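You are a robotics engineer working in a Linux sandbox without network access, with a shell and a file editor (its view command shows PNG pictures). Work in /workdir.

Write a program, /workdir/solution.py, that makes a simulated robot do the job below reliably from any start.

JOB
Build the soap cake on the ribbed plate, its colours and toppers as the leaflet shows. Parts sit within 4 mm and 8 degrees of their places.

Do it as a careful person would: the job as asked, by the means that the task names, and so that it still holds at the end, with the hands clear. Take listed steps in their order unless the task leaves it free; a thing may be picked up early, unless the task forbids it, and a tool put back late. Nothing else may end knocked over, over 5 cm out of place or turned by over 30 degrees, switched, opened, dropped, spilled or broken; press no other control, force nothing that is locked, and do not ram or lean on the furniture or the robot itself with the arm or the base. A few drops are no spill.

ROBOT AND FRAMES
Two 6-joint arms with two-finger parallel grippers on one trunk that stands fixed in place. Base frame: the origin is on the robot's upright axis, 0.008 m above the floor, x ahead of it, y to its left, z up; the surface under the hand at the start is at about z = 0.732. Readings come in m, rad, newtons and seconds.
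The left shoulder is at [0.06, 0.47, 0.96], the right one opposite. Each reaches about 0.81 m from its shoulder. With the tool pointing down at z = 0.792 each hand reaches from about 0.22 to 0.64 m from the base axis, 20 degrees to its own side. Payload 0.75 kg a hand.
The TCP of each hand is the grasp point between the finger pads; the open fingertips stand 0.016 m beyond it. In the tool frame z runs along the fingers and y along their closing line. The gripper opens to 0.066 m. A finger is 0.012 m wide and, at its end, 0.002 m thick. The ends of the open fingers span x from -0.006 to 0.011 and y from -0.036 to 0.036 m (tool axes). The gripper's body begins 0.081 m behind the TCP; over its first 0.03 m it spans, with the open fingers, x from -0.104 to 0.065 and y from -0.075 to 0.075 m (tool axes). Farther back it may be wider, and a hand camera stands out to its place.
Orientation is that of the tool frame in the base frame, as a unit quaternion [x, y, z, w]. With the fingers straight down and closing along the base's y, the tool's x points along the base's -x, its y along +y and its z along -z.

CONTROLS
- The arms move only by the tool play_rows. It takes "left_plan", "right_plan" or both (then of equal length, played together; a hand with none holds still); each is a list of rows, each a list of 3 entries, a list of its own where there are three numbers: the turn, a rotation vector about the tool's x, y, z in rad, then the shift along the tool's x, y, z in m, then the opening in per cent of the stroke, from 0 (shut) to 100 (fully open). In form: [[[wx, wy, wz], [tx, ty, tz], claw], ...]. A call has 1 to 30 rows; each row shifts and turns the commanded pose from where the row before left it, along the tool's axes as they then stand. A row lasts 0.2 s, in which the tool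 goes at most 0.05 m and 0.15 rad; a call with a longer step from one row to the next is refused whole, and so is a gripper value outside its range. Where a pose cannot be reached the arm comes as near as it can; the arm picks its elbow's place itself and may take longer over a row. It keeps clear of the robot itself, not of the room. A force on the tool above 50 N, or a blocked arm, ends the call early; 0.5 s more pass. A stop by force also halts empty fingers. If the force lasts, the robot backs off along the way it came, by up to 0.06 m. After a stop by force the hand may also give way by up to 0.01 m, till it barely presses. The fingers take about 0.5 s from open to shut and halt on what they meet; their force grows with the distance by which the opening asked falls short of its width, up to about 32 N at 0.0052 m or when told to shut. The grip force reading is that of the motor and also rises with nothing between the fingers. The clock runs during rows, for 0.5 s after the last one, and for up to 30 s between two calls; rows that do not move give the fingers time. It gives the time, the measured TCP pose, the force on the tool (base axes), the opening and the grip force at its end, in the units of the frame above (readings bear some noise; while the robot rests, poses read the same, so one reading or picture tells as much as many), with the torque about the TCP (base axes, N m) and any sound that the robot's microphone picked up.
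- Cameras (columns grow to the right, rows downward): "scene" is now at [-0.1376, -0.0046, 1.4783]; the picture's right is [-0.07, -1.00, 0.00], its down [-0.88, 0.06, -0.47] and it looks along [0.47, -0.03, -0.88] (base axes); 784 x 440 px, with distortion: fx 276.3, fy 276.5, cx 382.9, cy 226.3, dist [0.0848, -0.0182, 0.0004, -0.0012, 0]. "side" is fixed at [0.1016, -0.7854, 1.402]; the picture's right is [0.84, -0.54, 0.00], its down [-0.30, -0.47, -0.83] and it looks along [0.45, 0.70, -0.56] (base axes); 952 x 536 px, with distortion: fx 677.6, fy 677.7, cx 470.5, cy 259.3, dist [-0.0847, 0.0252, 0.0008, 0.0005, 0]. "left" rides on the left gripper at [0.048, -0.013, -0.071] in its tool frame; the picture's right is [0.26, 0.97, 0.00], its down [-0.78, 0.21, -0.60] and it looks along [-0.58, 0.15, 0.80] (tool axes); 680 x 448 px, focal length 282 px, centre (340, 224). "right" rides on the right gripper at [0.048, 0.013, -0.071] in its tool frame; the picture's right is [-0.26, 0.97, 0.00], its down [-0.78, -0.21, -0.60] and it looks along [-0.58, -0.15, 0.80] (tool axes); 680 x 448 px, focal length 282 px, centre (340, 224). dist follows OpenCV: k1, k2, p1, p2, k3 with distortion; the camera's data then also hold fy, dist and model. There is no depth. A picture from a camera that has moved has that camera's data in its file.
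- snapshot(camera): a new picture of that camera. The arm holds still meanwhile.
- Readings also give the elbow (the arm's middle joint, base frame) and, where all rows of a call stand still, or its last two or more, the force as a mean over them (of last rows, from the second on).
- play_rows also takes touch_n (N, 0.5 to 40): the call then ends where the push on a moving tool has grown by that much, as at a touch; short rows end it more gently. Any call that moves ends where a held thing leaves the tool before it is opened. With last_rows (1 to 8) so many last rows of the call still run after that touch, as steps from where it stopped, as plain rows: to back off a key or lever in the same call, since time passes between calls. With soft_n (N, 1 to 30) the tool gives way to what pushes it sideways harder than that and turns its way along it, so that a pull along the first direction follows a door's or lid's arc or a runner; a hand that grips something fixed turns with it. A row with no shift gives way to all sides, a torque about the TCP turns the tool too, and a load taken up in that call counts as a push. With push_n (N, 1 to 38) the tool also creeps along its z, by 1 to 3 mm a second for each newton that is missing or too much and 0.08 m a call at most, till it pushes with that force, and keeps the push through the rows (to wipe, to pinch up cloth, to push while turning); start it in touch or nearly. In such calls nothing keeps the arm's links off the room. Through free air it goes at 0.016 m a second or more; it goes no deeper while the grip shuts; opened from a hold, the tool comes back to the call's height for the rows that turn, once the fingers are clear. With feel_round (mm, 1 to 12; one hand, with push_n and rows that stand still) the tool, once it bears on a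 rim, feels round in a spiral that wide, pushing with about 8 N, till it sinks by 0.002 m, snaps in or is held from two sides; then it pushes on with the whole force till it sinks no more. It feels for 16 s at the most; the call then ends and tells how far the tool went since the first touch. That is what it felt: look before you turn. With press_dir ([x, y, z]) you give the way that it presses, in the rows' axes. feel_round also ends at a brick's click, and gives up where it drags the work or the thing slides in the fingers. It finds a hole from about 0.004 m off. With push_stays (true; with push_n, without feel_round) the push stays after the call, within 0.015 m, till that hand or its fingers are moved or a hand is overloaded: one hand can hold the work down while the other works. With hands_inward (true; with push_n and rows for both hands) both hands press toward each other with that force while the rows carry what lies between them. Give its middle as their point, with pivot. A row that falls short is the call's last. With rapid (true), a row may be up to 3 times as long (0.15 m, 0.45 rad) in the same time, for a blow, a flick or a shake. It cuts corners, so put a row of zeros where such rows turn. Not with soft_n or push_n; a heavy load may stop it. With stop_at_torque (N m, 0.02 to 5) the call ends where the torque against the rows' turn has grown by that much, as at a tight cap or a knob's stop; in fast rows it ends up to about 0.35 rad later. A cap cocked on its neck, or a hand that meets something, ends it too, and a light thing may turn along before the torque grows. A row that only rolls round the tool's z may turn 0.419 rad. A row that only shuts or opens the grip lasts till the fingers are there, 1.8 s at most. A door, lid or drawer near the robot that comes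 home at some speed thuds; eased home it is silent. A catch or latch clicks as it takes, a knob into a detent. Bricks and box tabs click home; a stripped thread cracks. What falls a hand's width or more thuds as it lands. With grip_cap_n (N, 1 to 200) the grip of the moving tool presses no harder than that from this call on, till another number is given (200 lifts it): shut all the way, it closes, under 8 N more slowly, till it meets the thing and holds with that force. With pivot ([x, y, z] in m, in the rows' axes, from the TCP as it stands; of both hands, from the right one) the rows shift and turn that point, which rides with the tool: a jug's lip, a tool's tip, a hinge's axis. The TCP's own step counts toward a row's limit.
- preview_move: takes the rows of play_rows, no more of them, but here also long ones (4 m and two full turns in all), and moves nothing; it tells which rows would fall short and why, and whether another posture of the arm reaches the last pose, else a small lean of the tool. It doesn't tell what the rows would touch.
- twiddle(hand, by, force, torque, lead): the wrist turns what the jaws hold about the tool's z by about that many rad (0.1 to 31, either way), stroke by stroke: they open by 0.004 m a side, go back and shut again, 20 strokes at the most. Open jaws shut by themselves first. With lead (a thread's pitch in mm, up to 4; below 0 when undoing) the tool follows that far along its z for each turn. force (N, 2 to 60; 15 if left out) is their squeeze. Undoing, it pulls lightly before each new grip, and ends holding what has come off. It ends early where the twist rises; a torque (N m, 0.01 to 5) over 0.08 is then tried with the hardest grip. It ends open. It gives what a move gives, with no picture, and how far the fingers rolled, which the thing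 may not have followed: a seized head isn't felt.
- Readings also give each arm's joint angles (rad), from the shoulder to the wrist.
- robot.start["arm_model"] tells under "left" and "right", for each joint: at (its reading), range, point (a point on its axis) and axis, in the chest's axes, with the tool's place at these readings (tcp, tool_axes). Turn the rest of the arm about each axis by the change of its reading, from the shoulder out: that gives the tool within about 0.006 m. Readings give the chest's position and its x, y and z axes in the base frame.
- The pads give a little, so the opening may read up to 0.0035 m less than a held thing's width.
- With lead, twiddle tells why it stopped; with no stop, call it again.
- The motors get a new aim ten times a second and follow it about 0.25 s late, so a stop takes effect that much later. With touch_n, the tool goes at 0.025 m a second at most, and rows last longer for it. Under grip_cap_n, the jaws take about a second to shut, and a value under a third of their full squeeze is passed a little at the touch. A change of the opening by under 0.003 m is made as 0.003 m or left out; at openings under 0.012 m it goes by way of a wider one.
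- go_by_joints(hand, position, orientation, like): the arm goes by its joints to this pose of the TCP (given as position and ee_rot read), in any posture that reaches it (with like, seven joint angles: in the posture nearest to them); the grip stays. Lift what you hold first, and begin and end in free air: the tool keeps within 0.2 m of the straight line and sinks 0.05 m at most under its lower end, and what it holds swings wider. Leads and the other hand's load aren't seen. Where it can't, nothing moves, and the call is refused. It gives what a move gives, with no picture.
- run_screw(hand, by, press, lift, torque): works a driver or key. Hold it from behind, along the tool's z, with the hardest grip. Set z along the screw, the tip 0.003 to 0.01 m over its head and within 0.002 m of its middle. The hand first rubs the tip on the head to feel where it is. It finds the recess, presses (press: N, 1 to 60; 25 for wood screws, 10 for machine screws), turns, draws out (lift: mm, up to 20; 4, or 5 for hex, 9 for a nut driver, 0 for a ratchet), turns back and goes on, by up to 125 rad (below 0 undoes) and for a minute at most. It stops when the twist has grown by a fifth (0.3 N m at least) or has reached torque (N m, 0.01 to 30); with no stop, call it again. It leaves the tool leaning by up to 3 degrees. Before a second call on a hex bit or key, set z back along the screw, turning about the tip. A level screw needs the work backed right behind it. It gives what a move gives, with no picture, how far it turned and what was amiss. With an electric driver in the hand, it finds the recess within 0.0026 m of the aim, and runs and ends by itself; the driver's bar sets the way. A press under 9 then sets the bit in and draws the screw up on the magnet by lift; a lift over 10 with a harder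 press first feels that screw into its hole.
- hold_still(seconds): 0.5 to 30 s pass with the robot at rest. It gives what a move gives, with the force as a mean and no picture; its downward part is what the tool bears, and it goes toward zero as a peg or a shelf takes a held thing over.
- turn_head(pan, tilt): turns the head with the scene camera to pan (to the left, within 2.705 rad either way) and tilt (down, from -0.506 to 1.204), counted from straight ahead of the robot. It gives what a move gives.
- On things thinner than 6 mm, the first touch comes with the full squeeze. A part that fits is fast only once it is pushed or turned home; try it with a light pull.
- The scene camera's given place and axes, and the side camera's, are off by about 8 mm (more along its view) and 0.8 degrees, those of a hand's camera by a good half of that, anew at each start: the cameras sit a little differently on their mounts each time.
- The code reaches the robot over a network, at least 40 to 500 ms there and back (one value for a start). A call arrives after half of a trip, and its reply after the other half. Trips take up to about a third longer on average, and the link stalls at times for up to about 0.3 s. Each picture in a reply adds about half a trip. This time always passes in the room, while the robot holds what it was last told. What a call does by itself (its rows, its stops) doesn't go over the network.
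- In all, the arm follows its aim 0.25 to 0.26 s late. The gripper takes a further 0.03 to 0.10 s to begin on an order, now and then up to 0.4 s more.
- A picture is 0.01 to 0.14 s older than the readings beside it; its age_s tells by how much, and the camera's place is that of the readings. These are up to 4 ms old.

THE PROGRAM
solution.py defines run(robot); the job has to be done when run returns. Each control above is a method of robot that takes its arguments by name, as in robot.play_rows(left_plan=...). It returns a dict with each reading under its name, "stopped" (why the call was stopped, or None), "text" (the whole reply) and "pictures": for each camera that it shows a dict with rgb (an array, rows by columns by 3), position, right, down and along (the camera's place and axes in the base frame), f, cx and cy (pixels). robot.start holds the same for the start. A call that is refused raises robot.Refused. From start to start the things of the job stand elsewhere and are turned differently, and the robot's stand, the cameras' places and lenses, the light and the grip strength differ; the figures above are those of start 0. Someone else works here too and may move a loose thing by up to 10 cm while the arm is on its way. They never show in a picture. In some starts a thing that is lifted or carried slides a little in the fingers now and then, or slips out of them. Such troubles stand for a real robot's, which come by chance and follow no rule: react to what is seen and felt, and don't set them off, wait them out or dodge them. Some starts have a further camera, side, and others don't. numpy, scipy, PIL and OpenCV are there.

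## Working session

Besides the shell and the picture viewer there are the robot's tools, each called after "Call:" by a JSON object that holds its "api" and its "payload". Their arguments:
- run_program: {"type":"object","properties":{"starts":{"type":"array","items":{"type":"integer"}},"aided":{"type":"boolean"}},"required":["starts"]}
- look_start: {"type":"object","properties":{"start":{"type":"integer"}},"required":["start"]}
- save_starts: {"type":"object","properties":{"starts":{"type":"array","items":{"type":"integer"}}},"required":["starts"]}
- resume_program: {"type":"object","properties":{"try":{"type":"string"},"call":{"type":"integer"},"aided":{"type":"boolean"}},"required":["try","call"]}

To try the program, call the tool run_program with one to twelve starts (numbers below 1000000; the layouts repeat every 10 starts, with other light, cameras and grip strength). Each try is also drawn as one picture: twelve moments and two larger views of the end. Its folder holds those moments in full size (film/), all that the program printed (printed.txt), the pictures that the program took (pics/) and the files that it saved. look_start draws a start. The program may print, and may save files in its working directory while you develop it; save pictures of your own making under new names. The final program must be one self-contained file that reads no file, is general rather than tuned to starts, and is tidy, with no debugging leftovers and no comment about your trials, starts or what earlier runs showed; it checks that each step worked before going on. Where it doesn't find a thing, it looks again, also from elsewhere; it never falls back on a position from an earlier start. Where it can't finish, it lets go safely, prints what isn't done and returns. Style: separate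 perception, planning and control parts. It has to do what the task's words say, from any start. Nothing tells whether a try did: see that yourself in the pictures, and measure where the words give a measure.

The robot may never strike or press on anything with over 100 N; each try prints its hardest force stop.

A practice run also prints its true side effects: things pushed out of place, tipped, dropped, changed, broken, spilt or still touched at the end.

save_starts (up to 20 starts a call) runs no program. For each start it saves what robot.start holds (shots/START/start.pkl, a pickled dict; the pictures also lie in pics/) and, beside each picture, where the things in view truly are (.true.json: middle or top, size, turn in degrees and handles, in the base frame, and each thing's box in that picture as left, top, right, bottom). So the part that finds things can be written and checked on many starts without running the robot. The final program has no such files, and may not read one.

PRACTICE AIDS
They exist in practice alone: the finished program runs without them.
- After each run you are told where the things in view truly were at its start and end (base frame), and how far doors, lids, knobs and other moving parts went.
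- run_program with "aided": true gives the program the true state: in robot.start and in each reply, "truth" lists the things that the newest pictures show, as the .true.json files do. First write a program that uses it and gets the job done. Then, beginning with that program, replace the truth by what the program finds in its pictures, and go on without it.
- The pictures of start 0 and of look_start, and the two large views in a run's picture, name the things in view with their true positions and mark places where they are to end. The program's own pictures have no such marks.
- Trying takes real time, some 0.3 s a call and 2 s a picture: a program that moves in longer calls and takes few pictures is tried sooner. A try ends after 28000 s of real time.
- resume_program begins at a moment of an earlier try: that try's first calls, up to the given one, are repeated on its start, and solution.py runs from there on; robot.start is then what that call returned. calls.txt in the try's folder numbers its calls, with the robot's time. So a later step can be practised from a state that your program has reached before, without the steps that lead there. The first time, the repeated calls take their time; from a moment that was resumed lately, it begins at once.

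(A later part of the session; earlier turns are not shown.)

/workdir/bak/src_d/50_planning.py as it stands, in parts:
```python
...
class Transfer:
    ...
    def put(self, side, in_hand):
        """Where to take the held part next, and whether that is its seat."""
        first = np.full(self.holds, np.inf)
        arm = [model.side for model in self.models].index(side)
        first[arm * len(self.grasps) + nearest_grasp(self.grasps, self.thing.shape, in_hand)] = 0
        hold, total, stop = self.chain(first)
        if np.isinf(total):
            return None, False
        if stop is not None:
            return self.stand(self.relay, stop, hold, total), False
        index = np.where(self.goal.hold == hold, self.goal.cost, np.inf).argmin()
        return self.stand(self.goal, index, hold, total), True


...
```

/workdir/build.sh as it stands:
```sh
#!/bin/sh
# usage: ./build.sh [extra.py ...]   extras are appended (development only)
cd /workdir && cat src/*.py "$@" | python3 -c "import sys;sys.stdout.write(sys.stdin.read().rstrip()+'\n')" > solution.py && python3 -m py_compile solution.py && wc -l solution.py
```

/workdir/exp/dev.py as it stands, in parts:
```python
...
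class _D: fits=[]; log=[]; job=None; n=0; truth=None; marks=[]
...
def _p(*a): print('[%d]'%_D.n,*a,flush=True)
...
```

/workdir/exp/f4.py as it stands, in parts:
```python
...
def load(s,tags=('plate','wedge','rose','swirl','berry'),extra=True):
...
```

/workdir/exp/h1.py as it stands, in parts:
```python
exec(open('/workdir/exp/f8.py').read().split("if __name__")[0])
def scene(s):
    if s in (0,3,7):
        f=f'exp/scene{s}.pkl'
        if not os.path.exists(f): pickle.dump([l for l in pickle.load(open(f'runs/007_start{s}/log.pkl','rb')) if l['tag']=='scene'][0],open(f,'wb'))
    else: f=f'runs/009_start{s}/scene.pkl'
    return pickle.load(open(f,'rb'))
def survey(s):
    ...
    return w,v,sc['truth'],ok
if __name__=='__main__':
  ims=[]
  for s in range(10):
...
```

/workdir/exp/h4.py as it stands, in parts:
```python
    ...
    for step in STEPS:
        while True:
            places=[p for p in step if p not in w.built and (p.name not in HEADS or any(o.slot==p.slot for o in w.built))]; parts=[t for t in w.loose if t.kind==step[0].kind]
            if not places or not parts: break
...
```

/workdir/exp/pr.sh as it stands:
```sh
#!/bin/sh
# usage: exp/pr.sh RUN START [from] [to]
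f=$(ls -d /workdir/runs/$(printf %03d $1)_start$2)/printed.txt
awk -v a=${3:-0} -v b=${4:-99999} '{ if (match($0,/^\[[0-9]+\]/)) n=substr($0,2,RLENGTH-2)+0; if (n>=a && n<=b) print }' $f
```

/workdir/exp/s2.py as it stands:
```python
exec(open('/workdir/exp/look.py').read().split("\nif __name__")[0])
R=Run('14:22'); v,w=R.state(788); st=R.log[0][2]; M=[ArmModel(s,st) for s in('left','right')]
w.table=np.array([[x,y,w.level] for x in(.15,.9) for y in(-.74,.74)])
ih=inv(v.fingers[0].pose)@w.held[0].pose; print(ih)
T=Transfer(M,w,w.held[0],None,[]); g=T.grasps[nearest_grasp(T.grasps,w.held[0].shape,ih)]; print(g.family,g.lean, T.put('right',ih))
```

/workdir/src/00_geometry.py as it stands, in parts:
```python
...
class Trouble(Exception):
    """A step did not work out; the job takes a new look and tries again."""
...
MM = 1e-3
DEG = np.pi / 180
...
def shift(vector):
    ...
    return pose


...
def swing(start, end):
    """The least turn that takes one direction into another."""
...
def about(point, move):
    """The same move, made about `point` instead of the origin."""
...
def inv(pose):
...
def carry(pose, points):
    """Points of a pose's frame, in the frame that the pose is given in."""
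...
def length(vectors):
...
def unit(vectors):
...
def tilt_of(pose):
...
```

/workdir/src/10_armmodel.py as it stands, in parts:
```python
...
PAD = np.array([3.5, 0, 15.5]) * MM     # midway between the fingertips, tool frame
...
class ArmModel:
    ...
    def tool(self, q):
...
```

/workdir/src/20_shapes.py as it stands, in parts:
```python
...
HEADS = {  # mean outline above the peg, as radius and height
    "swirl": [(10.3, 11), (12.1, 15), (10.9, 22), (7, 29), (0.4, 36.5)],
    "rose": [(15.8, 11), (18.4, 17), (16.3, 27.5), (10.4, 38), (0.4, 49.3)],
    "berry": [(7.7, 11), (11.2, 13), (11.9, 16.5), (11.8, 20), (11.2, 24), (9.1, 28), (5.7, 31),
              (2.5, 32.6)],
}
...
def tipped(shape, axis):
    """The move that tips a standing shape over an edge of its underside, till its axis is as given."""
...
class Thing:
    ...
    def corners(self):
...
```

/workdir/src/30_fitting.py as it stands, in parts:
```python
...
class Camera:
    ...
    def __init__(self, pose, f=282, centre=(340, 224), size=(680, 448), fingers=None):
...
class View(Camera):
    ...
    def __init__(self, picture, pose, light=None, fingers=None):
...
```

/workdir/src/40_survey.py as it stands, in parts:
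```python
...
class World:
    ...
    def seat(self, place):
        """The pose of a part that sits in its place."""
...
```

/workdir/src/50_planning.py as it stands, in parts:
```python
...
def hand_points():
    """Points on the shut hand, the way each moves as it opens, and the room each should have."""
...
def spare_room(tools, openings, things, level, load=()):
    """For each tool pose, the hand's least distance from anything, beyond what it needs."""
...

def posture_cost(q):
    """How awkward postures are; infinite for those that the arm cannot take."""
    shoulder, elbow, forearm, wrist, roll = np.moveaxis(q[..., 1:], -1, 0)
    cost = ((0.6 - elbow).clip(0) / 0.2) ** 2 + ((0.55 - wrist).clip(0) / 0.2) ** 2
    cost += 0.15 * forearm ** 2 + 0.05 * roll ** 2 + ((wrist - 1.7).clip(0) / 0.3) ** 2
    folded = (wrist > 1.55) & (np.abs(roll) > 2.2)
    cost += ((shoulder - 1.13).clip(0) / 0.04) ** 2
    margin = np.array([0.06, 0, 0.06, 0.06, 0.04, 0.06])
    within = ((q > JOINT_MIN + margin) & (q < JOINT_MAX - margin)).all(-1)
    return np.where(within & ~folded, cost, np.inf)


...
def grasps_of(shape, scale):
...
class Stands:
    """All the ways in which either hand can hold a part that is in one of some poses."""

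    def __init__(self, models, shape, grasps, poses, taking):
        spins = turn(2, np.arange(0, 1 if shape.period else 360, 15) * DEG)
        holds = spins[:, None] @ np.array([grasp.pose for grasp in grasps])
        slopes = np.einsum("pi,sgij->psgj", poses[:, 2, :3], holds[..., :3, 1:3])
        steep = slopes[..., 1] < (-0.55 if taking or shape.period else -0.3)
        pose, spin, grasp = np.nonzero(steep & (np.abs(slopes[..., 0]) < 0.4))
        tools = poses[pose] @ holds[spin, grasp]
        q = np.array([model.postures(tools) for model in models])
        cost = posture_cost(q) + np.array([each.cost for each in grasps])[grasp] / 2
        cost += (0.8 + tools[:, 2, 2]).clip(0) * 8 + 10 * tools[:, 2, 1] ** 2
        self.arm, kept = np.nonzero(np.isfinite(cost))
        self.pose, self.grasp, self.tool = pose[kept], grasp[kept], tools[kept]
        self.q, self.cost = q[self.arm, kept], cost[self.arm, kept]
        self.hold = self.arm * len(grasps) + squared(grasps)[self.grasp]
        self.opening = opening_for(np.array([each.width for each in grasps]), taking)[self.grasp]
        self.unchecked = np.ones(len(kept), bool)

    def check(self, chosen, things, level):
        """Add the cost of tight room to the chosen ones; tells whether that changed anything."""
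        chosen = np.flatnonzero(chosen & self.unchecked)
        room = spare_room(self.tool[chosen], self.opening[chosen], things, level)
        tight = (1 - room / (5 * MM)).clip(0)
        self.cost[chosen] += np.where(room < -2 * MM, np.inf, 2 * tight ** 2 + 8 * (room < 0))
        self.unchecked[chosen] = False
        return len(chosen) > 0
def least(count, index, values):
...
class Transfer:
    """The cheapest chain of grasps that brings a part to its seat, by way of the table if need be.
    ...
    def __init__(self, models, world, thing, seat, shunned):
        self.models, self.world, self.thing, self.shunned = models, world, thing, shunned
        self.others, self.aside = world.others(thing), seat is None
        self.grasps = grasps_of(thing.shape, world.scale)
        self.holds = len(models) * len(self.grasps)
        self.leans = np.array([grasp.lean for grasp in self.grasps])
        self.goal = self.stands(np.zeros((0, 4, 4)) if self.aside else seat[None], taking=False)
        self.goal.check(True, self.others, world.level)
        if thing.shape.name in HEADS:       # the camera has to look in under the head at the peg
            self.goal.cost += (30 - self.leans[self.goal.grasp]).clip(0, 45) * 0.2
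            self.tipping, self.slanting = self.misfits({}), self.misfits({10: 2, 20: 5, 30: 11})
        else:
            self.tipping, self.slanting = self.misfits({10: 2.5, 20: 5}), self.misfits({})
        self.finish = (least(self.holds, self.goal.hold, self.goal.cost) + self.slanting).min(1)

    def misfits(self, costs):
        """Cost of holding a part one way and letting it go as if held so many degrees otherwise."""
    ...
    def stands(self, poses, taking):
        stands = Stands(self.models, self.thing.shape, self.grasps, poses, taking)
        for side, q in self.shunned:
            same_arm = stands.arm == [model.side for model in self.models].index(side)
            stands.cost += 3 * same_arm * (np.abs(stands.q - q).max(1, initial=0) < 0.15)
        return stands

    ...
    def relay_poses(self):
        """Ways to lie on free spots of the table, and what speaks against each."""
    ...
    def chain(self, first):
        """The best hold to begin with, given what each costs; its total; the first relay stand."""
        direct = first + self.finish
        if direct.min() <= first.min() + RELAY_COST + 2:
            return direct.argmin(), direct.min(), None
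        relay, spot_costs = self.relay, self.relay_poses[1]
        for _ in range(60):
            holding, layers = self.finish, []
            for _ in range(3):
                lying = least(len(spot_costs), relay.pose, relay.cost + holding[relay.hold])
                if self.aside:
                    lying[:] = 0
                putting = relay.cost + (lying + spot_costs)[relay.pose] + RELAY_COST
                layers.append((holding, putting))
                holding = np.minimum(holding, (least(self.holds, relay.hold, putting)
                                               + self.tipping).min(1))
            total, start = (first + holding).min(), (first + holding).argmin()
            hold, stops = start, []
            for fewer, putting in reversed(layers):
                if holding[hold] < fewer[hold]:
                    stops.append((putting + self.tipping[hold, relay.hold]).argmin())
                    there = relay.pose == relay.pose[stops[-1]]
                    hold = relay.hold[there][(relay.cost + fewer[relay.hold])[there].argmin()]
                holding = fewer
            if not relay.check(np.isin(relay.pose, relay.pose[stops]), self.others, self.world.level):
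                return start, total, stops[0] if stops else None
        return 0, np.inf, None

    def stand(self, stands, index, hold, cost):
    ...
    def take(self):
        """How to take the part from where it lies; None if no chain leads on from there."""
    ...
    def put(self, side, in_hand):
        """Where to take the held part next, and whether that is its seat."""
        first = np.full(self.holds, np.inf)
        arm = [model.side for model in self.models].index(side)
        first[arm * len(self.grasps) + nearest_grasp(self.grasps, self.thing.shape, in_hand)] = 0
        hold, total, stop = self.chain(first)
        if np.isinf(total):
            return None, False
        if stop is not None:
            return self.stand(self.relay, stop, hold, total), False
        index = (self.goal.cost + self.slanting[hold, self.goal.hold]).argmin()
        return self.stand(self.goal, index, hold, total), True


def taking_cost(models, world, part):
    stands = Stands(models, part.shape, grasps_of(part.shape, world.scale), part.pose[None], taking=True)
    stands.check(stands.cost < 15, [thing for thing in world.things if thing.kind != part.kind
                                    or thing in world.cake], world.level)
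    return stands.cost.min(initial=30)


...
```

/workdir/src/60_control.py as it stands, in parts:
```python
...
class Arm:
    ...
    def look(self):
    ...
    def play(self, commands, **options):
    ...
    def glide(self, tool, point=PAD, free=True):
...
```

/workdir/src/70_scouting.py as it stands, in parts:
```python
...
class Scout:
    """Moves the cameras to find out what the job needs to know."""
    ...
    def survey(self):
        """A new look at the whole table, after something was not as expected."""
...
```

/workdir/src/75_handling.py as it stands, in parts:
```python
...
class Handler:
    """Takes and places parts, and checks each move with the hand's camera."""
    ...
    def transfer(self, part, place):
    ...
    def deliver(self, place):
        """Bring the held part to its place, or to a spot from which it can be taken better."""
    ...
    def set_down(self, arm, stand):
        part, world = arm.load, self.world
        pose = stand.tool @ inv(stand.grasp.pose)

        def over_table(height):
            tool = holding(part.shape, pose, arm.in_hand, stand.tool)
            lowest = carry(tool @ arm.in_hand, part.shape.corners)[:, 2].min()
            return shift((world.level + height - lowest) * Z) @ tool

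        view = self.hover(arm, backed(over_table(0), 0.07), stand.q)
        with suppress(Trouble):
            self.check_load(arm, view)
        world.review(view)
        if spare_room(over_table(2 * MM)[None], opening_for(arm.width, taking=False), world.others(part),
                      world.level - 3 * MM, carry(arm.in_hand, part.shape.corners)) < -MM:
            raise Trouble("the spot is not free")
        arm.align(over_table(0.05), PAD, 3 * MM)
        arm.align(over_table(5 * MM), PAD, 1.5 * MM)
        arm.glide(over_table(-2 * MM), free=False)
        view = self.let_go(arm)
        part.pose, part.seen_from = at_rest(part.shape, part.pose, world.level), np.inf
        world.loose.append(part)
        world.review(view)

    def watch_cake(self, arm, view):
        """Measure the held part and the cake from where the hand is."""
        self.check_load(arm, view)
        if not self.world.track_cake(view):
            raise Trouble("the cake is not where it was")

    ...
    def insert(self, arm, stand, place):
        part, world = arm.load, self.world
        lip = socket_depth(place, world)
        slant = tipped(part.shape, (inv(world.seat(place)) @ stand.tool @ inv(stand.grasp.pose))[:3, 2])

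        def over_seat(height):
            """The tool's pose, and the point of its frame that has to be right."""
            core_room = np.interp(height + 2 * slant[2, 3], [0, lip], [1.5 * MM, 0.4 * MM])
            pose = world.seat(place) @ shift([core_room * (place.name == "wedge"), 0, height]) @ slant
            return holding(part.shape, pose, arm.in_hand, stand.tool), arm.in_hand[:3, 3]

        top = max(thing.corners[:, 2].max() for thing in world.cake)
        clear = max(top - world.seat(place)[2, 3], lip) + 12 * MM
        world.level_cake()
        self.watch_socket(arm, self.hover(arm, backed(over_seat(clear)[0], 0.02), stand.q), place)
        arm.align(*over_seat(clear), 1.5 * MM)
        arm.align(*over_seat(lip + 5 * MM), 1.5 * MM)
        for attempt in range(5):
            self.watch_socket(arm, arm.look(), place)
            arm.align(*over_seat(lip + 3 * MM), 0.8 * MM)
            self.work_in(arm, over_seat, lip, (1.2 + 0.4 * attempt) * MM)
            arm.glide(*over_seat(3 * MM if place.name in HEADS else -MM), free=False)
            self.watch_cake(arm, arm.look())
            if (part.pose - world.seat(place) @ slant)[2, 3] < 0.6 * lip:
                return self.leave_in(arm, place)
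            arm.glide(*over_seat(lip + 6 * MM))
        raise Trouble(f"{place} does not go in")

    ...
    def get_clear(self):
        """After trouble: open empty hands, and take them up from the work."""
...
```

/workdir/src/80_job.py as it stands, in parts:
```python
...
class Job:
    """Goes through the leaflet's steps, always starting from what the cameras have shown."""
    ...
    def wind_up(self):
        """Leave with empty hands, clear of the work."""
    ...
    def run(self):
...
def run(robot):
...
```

```bash
cd /workdir && cat > /tmp/e1.py <<'E'
import sys; sys.path.insert(0,'/workdir/exp'); from ed import *
sub('50','''    def __init__(self, models, shape, grasps, poses, taking):
''','''    def __init__(self, models, shape, grasps, poses, level, taking):
''','''        steep = slopes[..., 1] < (-0.55 if taking or shape.period else -0.3)
        pose, spin, grasp = np.nonzero(steep & (np.abs(slopes[..., 0]) < 0.4))
''','''        pose, spin, grasp = np.nonzero((slopes[..., 1] < -0.55) & (np.abs(slopes[..., 0]) < 0.4))
''','''        self.q, self.cost = q[self.arm, kept], cost[self.arm, kept]
''','''        self.q, self.effort = q[self.arm, kept], cost[self.arm, kept]
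''','''        self.unchecked = np.ones(len(kept), bool)

    def check(self, chosen, things, level):
        """Add the cost of tight room to the chosen ones; tells whether that changed anything."""
        chosen = np.flatnonzero(chosen & self.unchecked)
        room = spare_room(self.tool[chosen], self.opening[chosen], things, level)
        tight = (1 - room / (5 * MM)).clip(0)
        self.cost[chosen] += np.where(room < -2 * MM, np.inf, 2 * tight ** 2 + 8 * (room < 0))
''','''        self.cost = self.effort + tightness(room_over_table(self.tool, self.opening, level))
        self.unchecked = np.isfinite(self.cost)

    def check(self, chosen, things, level):
        """Count in the things round the chosen ones; tells whether that was still to do."""
        chosen = np.flatnonzero(chosen & self.unchecked)
        room = spare_room(self.tool[chosen], self.opening[chosen], things, level)
        self.cost[chosen] = self.effort[chosen] + tightness(room)
''','''def posture_cost(q):''','''def room_over_table(tools, openings, level):
    points, opens, needed = hand_points()
    heights = tools[:, 2, :3] @ points.T + np.outer(tools[:, 2, 1] * openings, opens[:, 1])
    return (heights - needed).min(1) + tools[:, 2, 3] - level


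def tightness(room):
    """The cost of having little room to spare."""
    return np.where(room < -2 * MM, np.inf, 2 * (1 - room / (5 * MM)).clip(0) ** 2 + 8 * (room < 0))


def posture_cost(q):''','''            self.tipping, self.slanting = self.misfits({}), self.misfits({10: 2, 20: 5, 30: 11})
        else:
            self.tipping, self.slanting = self.misfits({10: 2.5, 20: 5}), self.misfits({})
        self.finish = (least(self.holds, self.goal.hold, self.goal.cost) + self.slanting).min(1)
''','''        self.tipping = self.misfits({10: 2, 20: 3, 30: 5} if thing.shape.name in HEADS else {10: 2.5, 20: 5})
        self.finish = least(self.holds, self.goal.hold, self.goal.cost)
''','''self.grasps, poses, taking)
''','''self.grasps, poses, self.world.level, taking)
''','''        for _ in range(60):
            holding, layers''','''        while True:
            holding, layers''','''stops[0] if stops else None
        return 0, np.inf, None
''','''stops[0] if stops else None
''','''        index = (self.goal.cost + self.slanting[hold, self.goal.hold]).argmin()
''','''        index = np.where(self.goal.hold == hold, self.goal.cost, np.inf).argmin()
''','''    stands = Stands(models, part.shape, grasps_of(part.shape, world.scale), part.pose[None], taking=True)
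''','''    grasps = grasps_of(part.shape, world.scale)
    stands = Stands(models, part.shape, grasps, part.pose[None], world.level, taking=True)
''')
sub('75','''        slant = tipped(part.shape, (inv(world.seat(place)) @ stand.tool @ inv(stand.grasp.pose))[:3, 2])
''','''        slant = tipped(part.shape, (inv(world.seat(place)) @ stand.tool @ inv(stand.grasp.pose))[:3, 2])
''','''        arm.glide(over_table(-2 * MM), free=False)
        view''','''        arm.glide(over_table(-2 * MM), free=False)
        if part.shape.name in HEADS and 5 * DEG < tilt_of(pose) < 35 * DEG:
            self.stand_up(arm, over_table(-2 * MM))
        view''','''    def watch_cake(self''','''    def stand_up(self, arm, tool):
        """Draw a slanting topper over its peg, which grips the table; it swings in the fingers."""
        overhang = (carry(tool, PAD) - carry(tool, arm.in_hand[:3, 3])) * [1, 1, 0]
        arm.play([arm.command], grip_cap_n=3)
        arm.glide(shift(-overhang) @ tool, free=False)
        arm.in_hand = about(PAD, swing(arm.in_hand[:3, 2], arm.tool[2, :3])) @ arm.in_hand

    def watch_cake(self''')
E
python3 /tmp/e1.py && ./build.sh && python3 exp/s2.py && grep -n "^PAD\|^STROKE" src/*.py; cat exp/h4.py
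```

```text
2650 solution.py
[[-0.396  0.083 -0.915  0.015]
 [ 0.081  0.995  0.055 -0.002]
 [ 0.915 -0.053 -0.4    0.023]
 [ 0.     0.     0.     1.   ]]
('full', 0) 70 (Stand(side='right', grasp=Grasp(pose=array([[-0.342,  0.   ,  0.94 , -0.011],
       [ 0.   ,  1.   ,  0.   ,  0.   ],
       [-0.94 ,  0.   , -0.342,  0.022],
       [ 0.   ,  0.   ,  0.   ,  1.   ]]), width=np.float64(0.024025260326019923), family=('full', 0), lean=70, skew=0, cost=0), tool=array([[-0.166,  0.966,  0.198,  0.478],
       [ 0.621,  0.259, -0.74 , -0.233],
       [-0.766,  0.   , -0.643,  0.772],
       [ 0.   ,  0.   ,  0.   ,  1.   ]]), q=array([ 0.794,  1.032,  1.113, -0.721,  1.548,  2.332]), cost=np.float64(11.216621576469896)), False)
src/10_armmodel.py:8:STROKE = 0.066
src/10_armmodel.py:11:PAD = np.array([3.5, 0, 15.5]) * MM     # midway between the fingertips, tool frame
exec(open('/workdir/exp/h1.py').read().split("\nif __name__")[0])
st=pickle.load(open('shots/0/start.pkl','rb'))
M=[ArmModel(s,st) for s in('left','right')]
col=['yellow','green','pink','purple']*2
STEPS=[[Place(c,'wedge',k) for k in range(8) if col[k]==c] for c in('pink','purple','yellow','green')]+[[Place('brown','core',None)],[Place('white','swirl',k) for k in(0,2,4,6)],[Place('red','berry',k) for k in(1,3,5,7)],[Place('pink','rose',None)]]
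def sd(s): return '%s f%s/%d l%d c%.1f tilt%d'%(s.side[0],s.grasp.family[0],s.grasp.skew,s.grasp.lean,s.cost,180-tilt_of(s.tool)/DEG)
if __name__=='__main__':
 for s in map(int,sys.argv[1:]):
    w,v,T,ok=survey(s); d=shift(np.r_[T[0]['centre'][:2],T[0]['foot_top_z'][0]]-w.plate.pose[:3,3])
    for t in w.things: t.pose=d@t.pose
    w.level=w.plate.pose[2,3]; n=0; t0=time.time()
    for step in STEPS:
        while True:
            places=[p for p in step if p not in w.built and (p.name not in HEADS or any(o.slot==p.slot for o in w.built))]; parts=[t for t in w.loose if t.kind==step[0].kind]
            if not places or not parts: break
            part,place=pair_up(M,w,parts,places)[0]; line=f'{s} {place.name}{place.slot} t{tilt_of(part.pose)/DEG:.0f} {part.centre[:2].round(2)}: '; hard=False
            for k in range(5):
                tr=Transfer(M,w,part,release_pose(place,w),[]); a=tr.take()
                if a is None: S,c=tr.ways_to_take(part); line+='NO WAY start %d %.1f room %.1f goal %d %.1f'%(len(S.cost),c.min(),spare_room(S.tool,S.opening,w.others(part),w.level).max(initial=-1)*1e3,len(tr.goal.cost),tr.finish.min()); hard=True; break
                ih=inv(a.tool)@part.pose; b,fin=tr.put(a.side,ih); line+=sd(a)+' -> '+(sd(b) if b else 'None')+'; '; n+=1; hard|=a.cost>12
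                if fin or not b: break
                part.pose=b.tool@ih
                if tilt_of(part.pose)>.01 or 1:
                    P=tr.relay_poses[0]; part.pose=P[np.argmin(np.abs((P-part.pose)[:,:,(0 if part.shape.period else 2):]*[1,1,1,10][(0 if part.shape.period else 2):]).sum((1,2)))]
            if hard: print(line)
            w.forget(part); part.pose=w.seat(place); w.built[place]=part
    print(s,'picks',n,'built',len(w.built),round(time.time()-t0))
```

```bash
cd /workdir && cat > exp/x2.py <<'E'


# ---- experiment: standing toppers up ----
_rp=Transfer.relay_poses.func
def _relay_poses(s):
    sh=s.thing.shape; s.thing.shape=replace(sh,undersides=tuple(np.sin(a*DEG)*X-np.cos(a*DEG)*Z for a in _D.want))
    try: return _rp(s)
    finally: s.thing.shape=sh
Transfer.relay_poses=cached_property(_relay_poses); Transfer.relay_poses.__set_name__(Transfer,'relay_poses')
_mf=Transfer.misfits; Transfer.misfits=lambda s,c:_mf(s,_D.mis)
Handler.transfer=lambda s,part,place:Transfer(s.body.models,s.world,part,shift([.42,-.3,s.world.level+.1]) if place else None,s.shunned)
Scout.read_leaflet=lambda s:[]
def _stand_up(self,arm,tool):
    overhang=(carry(tool,PAD)-carry(tool,arm.in_hand[:3,3]))*[1,1,0]
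    def note():
        arm.look(); T=_truth(arm.load.shape.name,arm.load.centre); return '%s/%.1f'%(T and T.get('tilt'),1e3*(arm.load.corners[:,2].min()-self.world.level))
    a=note(); arm.play([arm.command],grip_cap_n=_D.force); p0=carry(arm.tool,PAD)
    arm.glide(shift(-overhang)@tool,free=False); _D.note='F%d %s>%s d%.0f/%.0f'%(_D.force,a,note(),1e3*length(overhang),1e3*(p0-carry(arm.tool,PAD))@unit(overhang))
    arm.in_hand=about(PAD,swing(arm.in_hand[:3,2],arm.tool[2,:3]))@arm.in_hand
Handler.stand_up=_stand_up
def _truth(name,at):
    T=[x for x in _D.log[-1][2].get('truth') or [] if name in x['name'] and length(at-x['centre'])<.06]
    return min(T,key=lambda x:length(at-x['centre'])) if T else None
def _build(s):
    w=s.world; res=[]; at=np.array([.42,-.25,.75])
    for name,A,F in (('swirl',30,3),('swirl',30,3),('swirl',30,8),('swirl',30,20),('swirl',40,3),('swirl',30,1),('rose',30,3),('berry',30,3),('swirl',50,2)):
        _D.force=F; _D.note=''
        try:
            for k in range(5):
                if not any(p.shape.name==name for p in w.loose): s.scout.survey()
                part=min((p for p in w.loose if p.shape.name==name),key=lambda p:length(p.centre-at))
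                up=tilt_of(part.pose)<88*DEG; place=None if up else 'x'
                _D.want,_D.mis=(({'swirl':60,'rose':100,'berry':105}[name] if not part.toppled else 118,),{}) if up else ((0,116),{A:2})
                s.handler.take(part,place); part=w.held[0]; arm=next(a for a in s.body.arms.values() if a.load)
                stand,final=s.handler.transfer(part,place).put(arm.side,arm.in_hand)
                if final: raise Trouble('final')
                s.handler.set_down(arm,stand); at=part.centre
                if _D.note: break
            T=_truth(name,at); res.append('%s %s =%s'%(name[0],_D.note,T and T.get('tilt'))); _p('RESULT',res[-1])
        except Exception as e:
            _p('TROUBLE',repr(e)); res.append('%s !'%name[0]); _D.want,_D.mis=(0,116),{}
            with suppress(Trouble):
                s.handler.get_clear()
                if w.held: s.handler.deliver(None)
                s.scout.survey()
    _D.want,_D.mis=(0,116),{}; s.wind_up(); print(' '*2500); print(' | '.join(res))
Job.build=_build
E
XP=exp/x2.py timeout 500 python3 exp/mock.py 9 2>&1 | grep -E "RESULT|TROUBLE|put|Error|line|hits|\|" | cut -c1-200 | head -50
```

```text
[84]   put False right famfull skew0 lean30 cost19.5 q[ 0.63  0.64  1.83 -0.05  1.15 -0.06]
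[111]   put False right famfull skew0 lean100 cost10.8 q[ 0.69  0.49  2.02 -0.    0.89 -0.03]
[139]   put False right famfull skew0 lean80 cost10.9 q[ 0.29  0.99  1.25  0.62  1.53 -2.47]
[153] RESULT s F3 None/-0.1>None/-2.8 d11/11 =None
[174]   put False right famfull skew0 lean-60 cost19.1 q[ 0.67  0.35  2.25  0.04  0.49 -0.07]
[204]   put False right famfull skew0 lean-80 cost18.8 q[ 0.69  0.53  1.96 -0.    0.94 -0.02]
[234]   put False right famfull skew0 lean-90 cost11.2 q[ 0.38  0.45  2.18  0.65  0.77 -2.42]
[260]   put False right famfull skew0 lean-50 cost9.1 q[ 0.75  0.95  1.09 -0.07  1.39 -0.22]
[273] RESULT s F3 None/-2.4>None/-2.2 d8/8 =None
[296]   put False right famfull skew0 lean-60 cost19.2 q[ 0.67  0.35  2.25  0.04  0.49 -0.07]
[323]   put False right famfull skew0 lean-80 cost18.8 q[ 0.69  0.53  1.96 -0.    0.94 -0.02]
[348]   put False right famfull skew0 lean-80 cost11.3 q[ 0.37  0.6   1.97  0.52  1.08 -2.65]
[378]   put False right famfull skew0 lean110 cost21.6 q[0.6  0.46 2.03 0.12 0.69 0.59]
[407]   put False right famfull skew0 lean-50 cost9.1 q[ 0.75  0.95  1.09 -0.07  1.39 -0.22]
[420] RESULT s F8 None/1.1>None/-2.5 d9/8 =None
[443]   put False right famfull skew0 lean-70 cost19.1 q[ 0.68  0.43  2.11  0.01  0.72 -0.04]
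[469]   put False right famfull skew0 lean-80 cost11.3 q[ 0.37  0.6   1.97  0.52  1.08 -2.65]
[499]   put False right famfull skew0 lean110 cost21.6 q[0.6  0.46 2.03 0.12 0.69 0.59]
[526]   put False right famfull skew0 lean-30 cost7.1 q[ 0.77  1.13  0.8  -0.1   1.67 -0.22]
[557]   put False right famfull skew0 lean-60 cost19.1 q[ 0.67  0.35  2.25  0.04  0.49 -0.07]
[566] RESULT s  =None
[588]   put False right famfull skew0 lean-80 cost18.8 q[ 0.69  0.53  1.96 -0.    0.94 -0.02]
[614]   put False right famfull skew0 lean-80 cost11.3 q[ 0.37  0.6   1.97  0.52  1.08 -2.65]
[641] TROUBLE Trouble('the swirl is not in the fingers as it was')
[643]   put False right famfull skew0 lean-80 cost11.4 q[ 0.39  0.58  1.98  0.51  1.05 -2.64]
[672]   put False right famfull skew0 lean110 cost21.6 q[0.6  0.46 2.03 0.12 0.69 0.59]
[699]   put False right famfull skew0 lean-60 cost9.1 q[ 0.77  1.13  0.8  -0.1   1.67 -0.22]
[712] RESULT s F1 None/-2.2>None/-2.6 d9/8 =None
[728]   put False left fam0.1 short skew0 lean56 cost17.7 q[0.08 0.97 1.18 0.05 1.65 0.01]
[755]   put False left famfull skew0 lean70 cost10.2 q[-0.63  0.87  1.35 -0.66  1.19  2.24]
[768] RESULT r F3 None/-1.7>None/-0.9 d11/11 =None
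[768] TROUBLE Blocked('no hand can take the berry as it would have to')
[796]   put False right famfull skew0 lean-70 cost19.1 q[ 0.68  0.43  2.11  0.01  0.72 -0.04]
[826]   put False right famfull skew0 lean-80 cost11.3 q[ 0.37  0.6   1.97  0.52  1.08 -2.65]
[852] TROUBLE Trouble('the swirl is not in the fingers as it was')
[854]   put False right famfull skew0 lean-90 cost11.3 q[ 0.4   0.43  2.2   0.63  0.74 -2.38]
s F3 None/-0.1>None/-2.8 d11/11 =None | s F3 None/-2.4>None/-2.2 d8/8 =None | s F8 None/1.1>None/-2.5 d9/8 =None | s  =None | s ! | s F1 None/-2.2>None/-2.6 d9/8 =None | r F3 None/-1.7>None/-0.9 d11/1
```

```bash
cd /workdir && sed -i "s/'rose':100,'berry':105/'rose':100,'berry':95/" exp/x2.py && ./build.sh exp/dev.py exp/x2.py
```

```text
2761 solution.py
```

Call:
{"api": "run_program", "payload": {"starts": [9,3,18], "aided": true}}

```text
start 9: the program ran to its end; ended at 2755 s after 811 calls; force stops 0; side effects: none; picture: runs/015_start9/film.png
truly, at the start (base frame, m): ribbed cake plate middle [0.489, -0.014, 0.754], turned -84.0 degrees; pink soap wedge middle [0.778, -0.308, 0.769], turned 157.0 degrees; soap swirl middle [0.682, 0.265, 0.765], turned 90.0 degrees; purple soap wedge middle [0.305, 0.25, 0.769], turned 4.0 degrees; soap berry middle [0.406, 0.212, 0.763], turned 112.0 degrees; yellow soap wedge middle [0.617, -0.179, 0.769], turned 137.0 degrees; soap swirl middle [0.554, -0.505, 0.765], turned -31.0 degrees; green soap wedge middle [0.535, 0.264, 0.769], turned 86.0 degrees; soap berry middle [0.59, 0.454, 0.763], turned 3.0 degrees; pink soap wedge middle [0.565, 0.166, 0.769], turned -54.0 degrees; soap swirl middle [0.704, -0.255, 0.765], turned 101.0 degrees; purple soap wedge middle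 [0.335, -0.151, 0.769], turned -1.0 degrees; soap berry middle [0.625, -0.266, 0.763], turned 94.0 degrees; yellow soap wedge middle [0.266, 0.035, 0.769], turned -179.0 degrees; soap swirl middle [0.621, 0.067, 0.765], turned -78.0 degrees; green soap wedge middle [0.524, -0.178, 0.769], turned 146.0 degrees
truly, at the end (base frame, m): ribbed cake plate middle [0.489, -0.014, 0.754], turned -84.0 degrees; pink soap wedge middle [0.778, -0.308, 0.769], turned 157.0 degrees; soap swirl middle [0.682, 0.265, 0.765], turned 90.0 degrees; purple soap wedge middle [0.305, 0.25, 0.769], turned 4.0 degrees; soap berry middle [0.406, 0.212, 0.763], turned 112.0 degrees; yellow soap wedge middle [0.617, -0.179, 0.769], turned 137.0 degrees; soap swirl middle [0.554, -0.505, 0.765], turned -31.0 degrees; green soap wedge middle [0.535, 0.264, 0.769], turned 86.0 degrees; soap berry middle [0.346, 0.04, 0.759], turned 143.0 degrees; pink soap wedge middle [0.565, 0.166, 0.769], turned -54.0 degrees; soap swirl middle [0.396, 0.12, 0.757], turned -2.0 degrees; purple soap wedge middle [0.335, -0.151, 0.769], turned -1.0 degrees; soap berry middle [0.625, -0.266, 0.763], turned 94.0 degrees; yellow soap wedge middle [0.266, 0.035, 0.769], turned -179.0 degrees; soap swirl middle [0.621, 0.067, 0.765], turned -78.0 degrees; green soap wedge middle [0.524, -0.178, 0.769], turned 146.0 degrees
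                                                                                                                                                                                                                                                                                                                                                                                                                                                                                                                                                                                                                                                                                                                                                                                                                                                                                                                                                                                                                                                                                                                                                                                                                                                                                                                                                                                                                                                                                                                                                                                                                                                                                                                                                                                                                                                                                                                                                                                                                                                                                                                                                                                                                                                                                                                                             
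s F3 30/0.7>30/0.1 d9/5 =119 | s F3 31/1.3>29/0.9 d9/6 =119 | s F8 30/1.1>31/0.9 d10/8 =119 | s F20 31/0.6>31/0.7 d8/6 =119 | s  =119 | s F1 25/2.1>33/0.5 d12/9 =119 | r ! | b F3 27/0.7>26/0.9 d11/8 =93 | s  =119
The cake is built.
[811] cpu 191

start 3: the program ran to its end; ended at 2248 s after 723 calls; force stops 0; side effects: none; picture: runs/015_start3/film.png
truly, at the start (base frame, m): ribbed cake plate middle [0.49, -0.091, 0.749], turned -95.0 degrees; pink soap wedge middle [0.331, -0.423, 0.764], turned -105.0 degrees; soap swirl middle [0.69, 0.224, 0.76], turned -49.0 degrees; purple soap wedge middle [0.612, 0.122, 0.764], turned 24.0 degrees; soap berry middle [0.384, 0.371, 0.758], turned -41.0 degrees; yellow soap wedge middle [0.225, -0.171, 0.764], turned 114.0 degrees; soap swirl middle [0.286, -0.242, 0.76], turned 135.0 degrees; green soap wedge middle [0.337, -0.03, 0.764], turned 97.0 degrees; soap berry middle [0.471, 0.109, 0.758], turned 20.0 degrees; pink soap wedge middle [0.34, 0.074, 0.764], turned -1.0 degrees; soap swirl middle [0.635, -0.27, 0.76], turned 81.0 degrees; purple soap wedge middle [0.566, -0.241, 0.764], turned -87.0 degrees; soap berry middle [0.658, -0.361, 0.758], turned 106.0 degrees; yellow soap wedge middle [0.264, 0.236, 0.764], turned 1.0 degrees; soap swirl middle [0.518, 0.094, 0.76], turned 151.0 degrees; green soap wedge middle [0.444, -0.242, 0.764], turned -99.0 degrees
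truly, at the end (base frame, m): ribbed cake plate middle [0.49, -0.091, 0.749], turned -95.0 degrees; pink soap wedge middle [0.331, -0.423, 0.764], turned -105.0 degrees; soap swirl middle [0.69, 0.224, 0.76], turned -49.0 degrees; purple soap wedge middle [0.612, 0.122, 0.764], turned 24.0 degrees; soap berry middle [0.384, 0.371, 0.758], turned -41.0 degrees; yellow soap wedge middle [0.225, -0.171, 0.764], turned 114.0 degrees; soap swirl middle [0.355, -0.136, 0.752], turned -79.0 degrees; green soap wedge middle [0.337, -0.03, 0.764], turned 97.0 degrees; soap berry middle [0.408, -0.018, 0.755], turned -6.0 degrees; pink soap wedge middle [0.34, 0.074, 0.764], turned -1.0 degrees; soap swirl middle [0.368, -0.224, 0.752], turned -164.0 degrees; purple soap wedge middle [0.566, -0.241, 0.764], turned -87.0 degrees; soap berry middle [0.658, -0.361, 0.758], turned 106.0 degrees; yellow soap wedge middle [0.264, 0.236, 0.764], turned 1.0 degrees; soap swirl middle [0.485, 0.106, 0.752], turned -96.0 degrees; green soap wedge middle [0.444, -0.242, 0.764], turned -99.0 degrees
                                                                                                                                                                                                                                                                                                                                                                                                                                                                                                                                                                                                                                                                                                                                                                                                                                                                                                                                                                                                                                                                                                                                                                                                                                                                                                                                                    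                                                                                                                                                                                                                                                                                                                                                                                                                                                                                                                                                                                                                                                                                                                                                                                                                                                                                                                                                                                                    
s F3 19/2.0>17/-0.0 d12/11 =119 | s ! | s F8 31/-0.0>32/-0.1 d11/7 =119 | s F20 25/0.8>17/-0.2 d12/10 =119 | s  =119 | s F1 33/-0.7>39/-2.1 d10/13 =119 | r F3 None/0.8>None/-0.9 d11/9 =None | b ! | s !
The cake is built.
[723] cpu 178

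start 18: the program ran to its end; ended at 1977 s after 645 calls; force stops 0; side effects: sc top5 does not stay where it was left; picture: runs/015_start18/film.png
truly, at the start (base frame, m): ribbed cake plate middle [0.517, 0.042, 0.749], turned -88.0 degrees; pink soap wedge middle [0.311, -0.391, 0.763], turned 86.0 degrees; soap swirl middle [0.668, 0.397, 0.759], turned 120.0 degrees; purple soap wedge middle [0.467, 0.276, 0.763], turned 60.0 degrees; soap berry middle [0.589, 0.271, 0.757], turned -51.0 degrees; yellow soap wedge middle [0.37, -0.062, 0.763], turned -115.0 degrees; soap swirl middle [0.491, -0.083, 0.759], turned -82.0 degrees; green soap wedge middle [0.689, 0.269, 0.763], turned -148.0 degrees; soap berry middle [0.245, 0.061, 0.757], turned 77.0 degrees; pink soap wedge middle [0.237, 0.236, 0.763], turned 136.0 degrees; soap swirl middle [0.412, -0.367, 0.759], turned 57.0 degrees; purple soap wedge middle [0.64, -0.44, 0.763], turned -165.0 degrees; soap berry middle [0.59, -0.198, 0.757], turned 59.0 degrees; yellow soap wedge middle [0.526, 0.194, 0.763], turned 157.0 degrees; soap swirl middle [0.39, 0.145, 0.759], turned -27.0 degrees; green soap wedge middle [0.468, -0.212, 0.763], turned -104.0 degrees
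truly, at the end (base frame, m): ribbed cake plate middle [0.517, 0.042, 0.749], turned -88.0 degrees; pink soap wedge middle [0.311, -0.391, 0.763], turned 86.0 degrees; soap swirl middle [0.668, 0.397, 0.759], turned 120.0 degrees; purple soap wedge middle [0.467, 0.276, 0.763], turned 60.0 degrees; soap berry middle [0.589, 0.271, 0.757], turned -51.0 degrees; yellow soap wedge middle [0.37, -0.062, 0.763], turned -115.0 degrees; soap swirl middle [0.29, -0.168, 0.752], turned -164.0 degrees; green soap wedge middle [0.689, 0.269, 0.763], turned -148.0 degrees; soap berry middle [0.245, 0.061, 0.757], turned 77.0 degrees; pink soap wedge middle [0.237, 0.236, 0.763], turned 136.0 degrees; soap swirl middle [0.426, -0.067, 0.752], turned -41.0 degrees; purple soap wedge middle [0.64, -0.44, 0.763], turned -165.0 degrees; soap berry middle [0.783, -0.357, 0.731], turned -170.0 degrees; yellow soap wedge middle [0.526, 0.194, 0.763], turned 157.0 degrees; soap swirl middle [0.39, 0.145, 0.759], turned -27.0 degrees; green soap wedge middle [0.468, -0.212, 0.763], turned -104.0 degrees
                                                                                                                                                                                                                                                                                                                                                                                                                                                                                                                                                                                                                                                                                                                                                                                                                                                                                                                                                                                                                                                                                                                                                                                                                                                                                                                                                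                                                                                                                                                                                                                                                                                                                                                                                                                                                                                                                                                                                                                                                                                                                                                                                                                                                                                                                                                                                                              
s F3 20/1.1>22/-0.7 d11/13 =119 | s F3 37/0.2>51/-2.4 d10/10 =119 | s ! | s F20 28/1.2>25/1.4 d11/4 =119 | s  =119 | s F1 27/0.4>31/-2.1 d10/12 =119 | r ! | b F3 29/0.2>28/-0.1 d10/10 =None | s !
The cake is built.
[645] cpu 151
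```

```bash
cd /workdir && for s in 9 3 18; do echo "== $s"; exp/pr.sh 15 $s | grep -B3 TROUBLE | grep -v align | cut -c1-120; done; cat > exp/tr.py <<'E'
import pickle,sys,glob,numpy as np
r,s=sys.argv[1].split(':'); log,_=pickle.load(open(f'/workdir/runs/{int(r):03d}_start{s}/log.pkl','rb')); lo,hi=map(int,sys.argv[3].split('-')); seen=[]
for n,l in enumerate(log):
    for t in (l[2].get('truth') or [] if isinstance(l[2],dict) else []):
        k=np.r_[t['centre'],t.get('tilt',0)/2000]
        if sys.argv[2] in t['name'] and not any(abs(k-x).max()<.0025 for x in seen):
            seen.append(k)
            if lo<=n<=hi: print(n,l[0][:4],l[2].get('clock'),t['centre'],t.get('tilt'),t.get('yaw'))
E
python3 exp/tr.py 15:18 berry 480-700
```

```text
== 9
[569] TAKE x ('pink', 'rose') [0.473 0.506 0.762] tilt 119
[569]   plan left famfull skew0 lean80 cost15.0 q[0.07 1.   1.08 0.04 1.74 0.23]
[575]   plan left famfull skew0 lean20 cost7.8 q[0.04 0.89 1.23 0.09 1.51 0.34]
[578] TROUBLE Trouble('the rose is not where it was seen')
== 3
[199]   grip 22.1
[201]     inhand False [-0.  0.  0.  0.  0. -0.] sup 0.54 21
[201] TROUBLE Trouble('the swirl is not in the fingers as it was')
--
[654] STOP stopped in row 2 (left hand): the held thing left the tool; the commanded pose is now the measured one
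[654] TROUBLE Trouble('the left arm was stopped: stopped in row 2 (left hand): the held thing left the tool; the command
--
[704]     inhand True [ 0.2 -0.8  1.8  1.2  0.2 -0.1] sup 0.82 42
[704]   put False left famfull skew0 lean90 cost9.2 q[-0.52  1.02  1.05 -0.82  1.05  1.68]
[707]     inhand True [ 0.1 13.6  0.8  1.8 -0.2 -0.7] sup 0.82 37
[707] TROUBLE Trouble('the spot is not free')
== 18
[223] TAKE x ('white', 'swirl') [ 0.301 -0.178  0.755] tilt 114
[223]   plan right famfull skew0 lean-70 cost13.0 q[ 1.08  0.46  2.49 -2.61  0.61  2.79]
[226] TROUBLE Trouble('the swirl is not where it was seen')
--
[563] STOP stopped in row 1 (left hand): the held thing left the tool; the commanded pose is now the measured one
[563] TROUBLE Trouble('the left arm was stopped: stopped in row 1 (left hand): the held thing left the tool; the command
--
[639] STOP stopped in row 3 (right hand): the held thing left the tool; the commanded pose is now the measured one
[639] TROUBLE Trouble('the right arm was stopped: stopped in row 3 (right hand): the held thing left the tool; the comma
581 play 1803.2 [0.592, -0.197, 0.81] 2 65.0
583 play 1810.8 [0.574, -0.339, 0.815] 66 57.0
584 play 1815.9 [0.515, -0.518, 0.818] 94 70.0
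586 play 1818.7 [0.496, -0.503, 0.801] 94 75.0
587 play 1821.2 [0.495, -0.502, 0.757] 94 72.0
589 play 1824.2 [0.497, -0.503, 0.754] 99 95.0
590 play 1825.7 [0.499, -0.5, 0.753] 93 -154.0
608 play 1880.7 [0.501, -0.5, 0.811] 93 -147.0
610 play 1888.0 [0.578, -0.365, 0.812] 47 -40.0
611 play 1892.5 [0.579, -0.225, 0.824] 26 -9.0
613 play 1895.5 [0.597, -0.224, 0.806] 26 -9.0
614 play 1898.0 [0.597, -0.225, 0.76] 25 -9.0
615 play 1899.5 [0.598, -0.224, 0.757] 29 -10.0
618 play 1903.1 [0.59, -0.225, 0.757] 28 -12.0
620 play 1904.9 [0.63, -0.226, 0.734] 180 -170.0
621 play 1907.8 [0.637, -0.231, 0.732] 180 -170.0
623 play 1914.6 [0.651, -0.243, 0.733] 180 -170.0
625 play 1922.6 [0.669, -0.259, 0.734] 180 -170.0
626 play 1927.5 [0.679, -0.267, 0.731] 180 -170.0
628 play 1935.7 [0.693, -0.28, 0.733] 180 -170.0
629 play 1940.6 [0.703, -0.288, 0.734] 180 -170.0
631 play 1945.7 [0.712, -0.295, 0.731] 180 -170.0
634 snap None [0.72, -0.303, 0.732] 180 -170.0
635 play 1951.9 [0.724, -0.306, 0.734] 180 -170.0
636 play 1953.4 [0.728, -0.309, 0.733] 180 -170.0
637 play 1954.9 [0.732, -0.313, 0.733] 180 -170.0
638 play 1957.6 [0.738, -0.318, 0.732] 180 -170.0
639 play 1958.9 [0.741, -0.32, 0.733] 180 -170.0
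640 play 1963.2 [0.751, -0.328, 0.734] 180 -170.0
641 play 1969.9 [0.768, -0.344, 0.733] 180 -170.0
642 play 1974.9 [0.779, -0.353, 0.733] 180 -170.0
644 turn 1977.0 [0.781, -0.356, 0.732] 180 -170.0
```

```bash
cd /workdir && cat > exp/s3.py <<'E'
import pickle,sys,glob,numpy as np
for f in sorted(sum((glob.glob(f'/workdir/runs/{int(r):03d}_*/log.pkl') for r in sys.argv[2:]),[])):
    log,marks=pickle.load(open(f,'rb')); out=[]
    for m in marks:
        if m['where'].endswith('set_down/let_go'):
            n=m['n']; h=[t for k in marks if k['n']<n for t in k['things'] if t[3]=='held'][-1]
            if h[0]!=sys.argv[1]: continue
            side=log[n][1]['camera']; p=np.array(log[n-2][2][side+'_position'])
            def T(k):
                L=[t for t in log[k][2].get('truth') or [] if h[0] in t['name'] and np.linalg.norm(p-t['centre'])<.09]
                return min(L,key=lambda t:np.linalg.norm(p-t['centre']))['tilt'] if L else None
            out.append('%s,%s>%s,%s'%(T(n-4),T(n-3),T(n-2),T(n)))
    print(f.split('/')[-2],' | '.join(out))
E
python3 exp/s3.py swirl 13; python3 exp/s3.py berry 13 15
```

```text
013_start0 1,3>0,0 | 0,0>0,0 | 39,44>111,111 | 47,58>120,120 | 69,60>119,119 | 75,76>76,76 | 89,82>120,120 | 68,68>119,119 | 81,76>76,76
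013_start2 1,1>0,0 | 0,0>0,0 | 40,40>119,119 | 43,49>119,119 | 71,71>119,119 | 76,76>88,118 | 80,76>76,76 | 45,45>119,119 | 71,71>119,119
013_start9 78,78>76,76 | 87,84>119,119 | 45,52>119,119 | 72,72>119,119
013_start0 1,0>0,0 | 64,64>64,64 | 79,78>93,93 | 54,62>63,63 | 1,1>0,0
013_start2 1,1>0,0 | 65,63>64,64 | 74,74>64,64 | 65,65>64,64 | 1,1>0,0
013_start9 None,None>None,None | None,None>None,None | None,None>None,None | None,None>None,None
015_start18 94,99>93,93 | 28,28>180,None
015_start3 61,64>64,64 | 1,0>0,0
015_start9 94,93>93,93 | 26,26>93,93
```

```bash
cd /workdir && for a in "3 630 654" "18 540 563" "18 620 639" "9 556 578"; do exp/pr.sh 15 $a | grep -v -E "TROUBLE|STOP" | cut -c1-110; echo; done; python3 - <<'E'
import subprocess,cv2,numpy as np
ims=[]
for a in ("15:3 c 201 647-652 707","15:18 c 555-561 631-636 226","15:9 c 569-578"):
    subprocess.run("python3 exp/look.py "+a,shell=True); im=cv2.imread('view/a.png'); ims.append(np.pad(im,((0,0),(0,1400-im.shape[1]),(0,0))))
cv2.imwrite('view/b.png',np.vstack(ims))
E
python3 exp/tr.py 15:3 berry 620-660;python3 exp/tr.py 15:18 swirl 600-645
```

```text
[632]     align [-0.1 -0.7  0.4] 2
[634]   grip 22.2
[636]     inhand True [ 0.2  0.1 -0.5  0.   0.   0.4] sup 0.83 38
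[636]   put False left famfull skew0 lean30 cost7.5 q[-0.69  0.83  1.35 -0.66  0.85  1.51]
[639]     inhand True [-0.2  0.3 -0.1 -0.  -0.1 -0.1] sup 0.91 42
[640]     align [ 0.5  0.  -0.9] 1
[641]     align [-0.  -0.8  0.7] 1
[645] TAKE None ('red', 'berry') [0.421 0.038 0.76 ] tilt 0
[645]   plan left fam0.1 short skew0 lean56 cost27.8 q[-0.54  1.08  1.08 -1.04  1.31  2.06]
[648]     align [0.4 0.4 0.4] 1
[650]     align [ 0.6 -0.8 -0.4] 1
[652]     align [-0.4 -0.6 -0.1] 1

[540]     align [0.1 0.3 0.8] 1
[548] RESULT s F1 27/0.4>31/-2.1 d10/12 =119
[548] TAKE None ('pink', 'rose') [0.75  0.431 0.767] tilt 0
[548]   plan left fam0.25 short skew0 lean56 cost35.1 q[ 0.02  1.    1.25 -1.82  0.25  1.96]
[553]   plan left fam0.25 short skew0 lean56 cost32.6 q[ 0.14  1.14  0.94 -1.23  0.74  1.67]
[556]     align [ 0.4 -0.2  1.9] 1
[558]     align [-0.6  1.4  1. ] 1
[562]     align [-0.4 -0.2 -0.4] 3

[622] RESULT b F3 29/0.2>28/-0.1 d10/10 =None
[622] TAKE None ('white', 'swirl') [ 0.43  -0.064  0.755] tilt 77
[622]   plan right famfull skew0 lean80 cost12.5 q[ 0.87  0.93  1.08 -0.13  1.13  1.51]
[627]   plan right famfull skew0 lean120 cost12.2 q[ 0.8   0.93  1.07  0.09  1.15 -0.08]
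[631]     align [-0.6  0.2  0.9] 1
[633]     align [-1.  -0.4  1. ] 1
[637]     align [-0.4  0.2 -0.5] 3

[556]     align [ 0.3 -0.3  0.9] 1
[558]   grip 34.1
[560]     inhand True [ 0.4  2.5 -0.4  0.5 -0.3 -0.9] sup 0.95 53
[560]   put False left famfull skew0 lean60 cost11.5 q[0.08 0.96 1.17 0.   1.7  0.1 ]
[563]     inhand True [ 0.1  0.8  0.1  0.2 -0.3 -0.1] sup 0.81 46
[564]     align [-1.8 -1.5 -0.5] 1
[565]     align [0.9 0.5 1.6] 1
[569] TAKE x ('pink', 'rose') [0.473 0.506 0.762] tilt 119
[569]   plan left famfull skew0 lean80 cost15.0 q[0.07 1.   1.08 0.04 1.74 0.23]
[575]   plan left famfull skew0 lean20 cost7.8 q[0.04 0.89 1.23 0.09 1.51 0.34]

635 play 1976.9 [0.517, 0.425, 0.808] 64 161.0
637 play 1984.4 [0.495, 0.186, 0.834] 30 80.0
638 play 1989.5 [0.423, 0.062, 0.821] 1 30.0
640 play 1992.3 [0.42, 0.044, 0.806] 1 30.0
641 play 1995.0 [0.419, 0.043, 0.763] 1 30.0
642 play 1996.9 [0.42, 0.043, 0.758] 0 31.0
654 play 2026.2 [0.408, -0.018, 0.755] 120 -6.0
```

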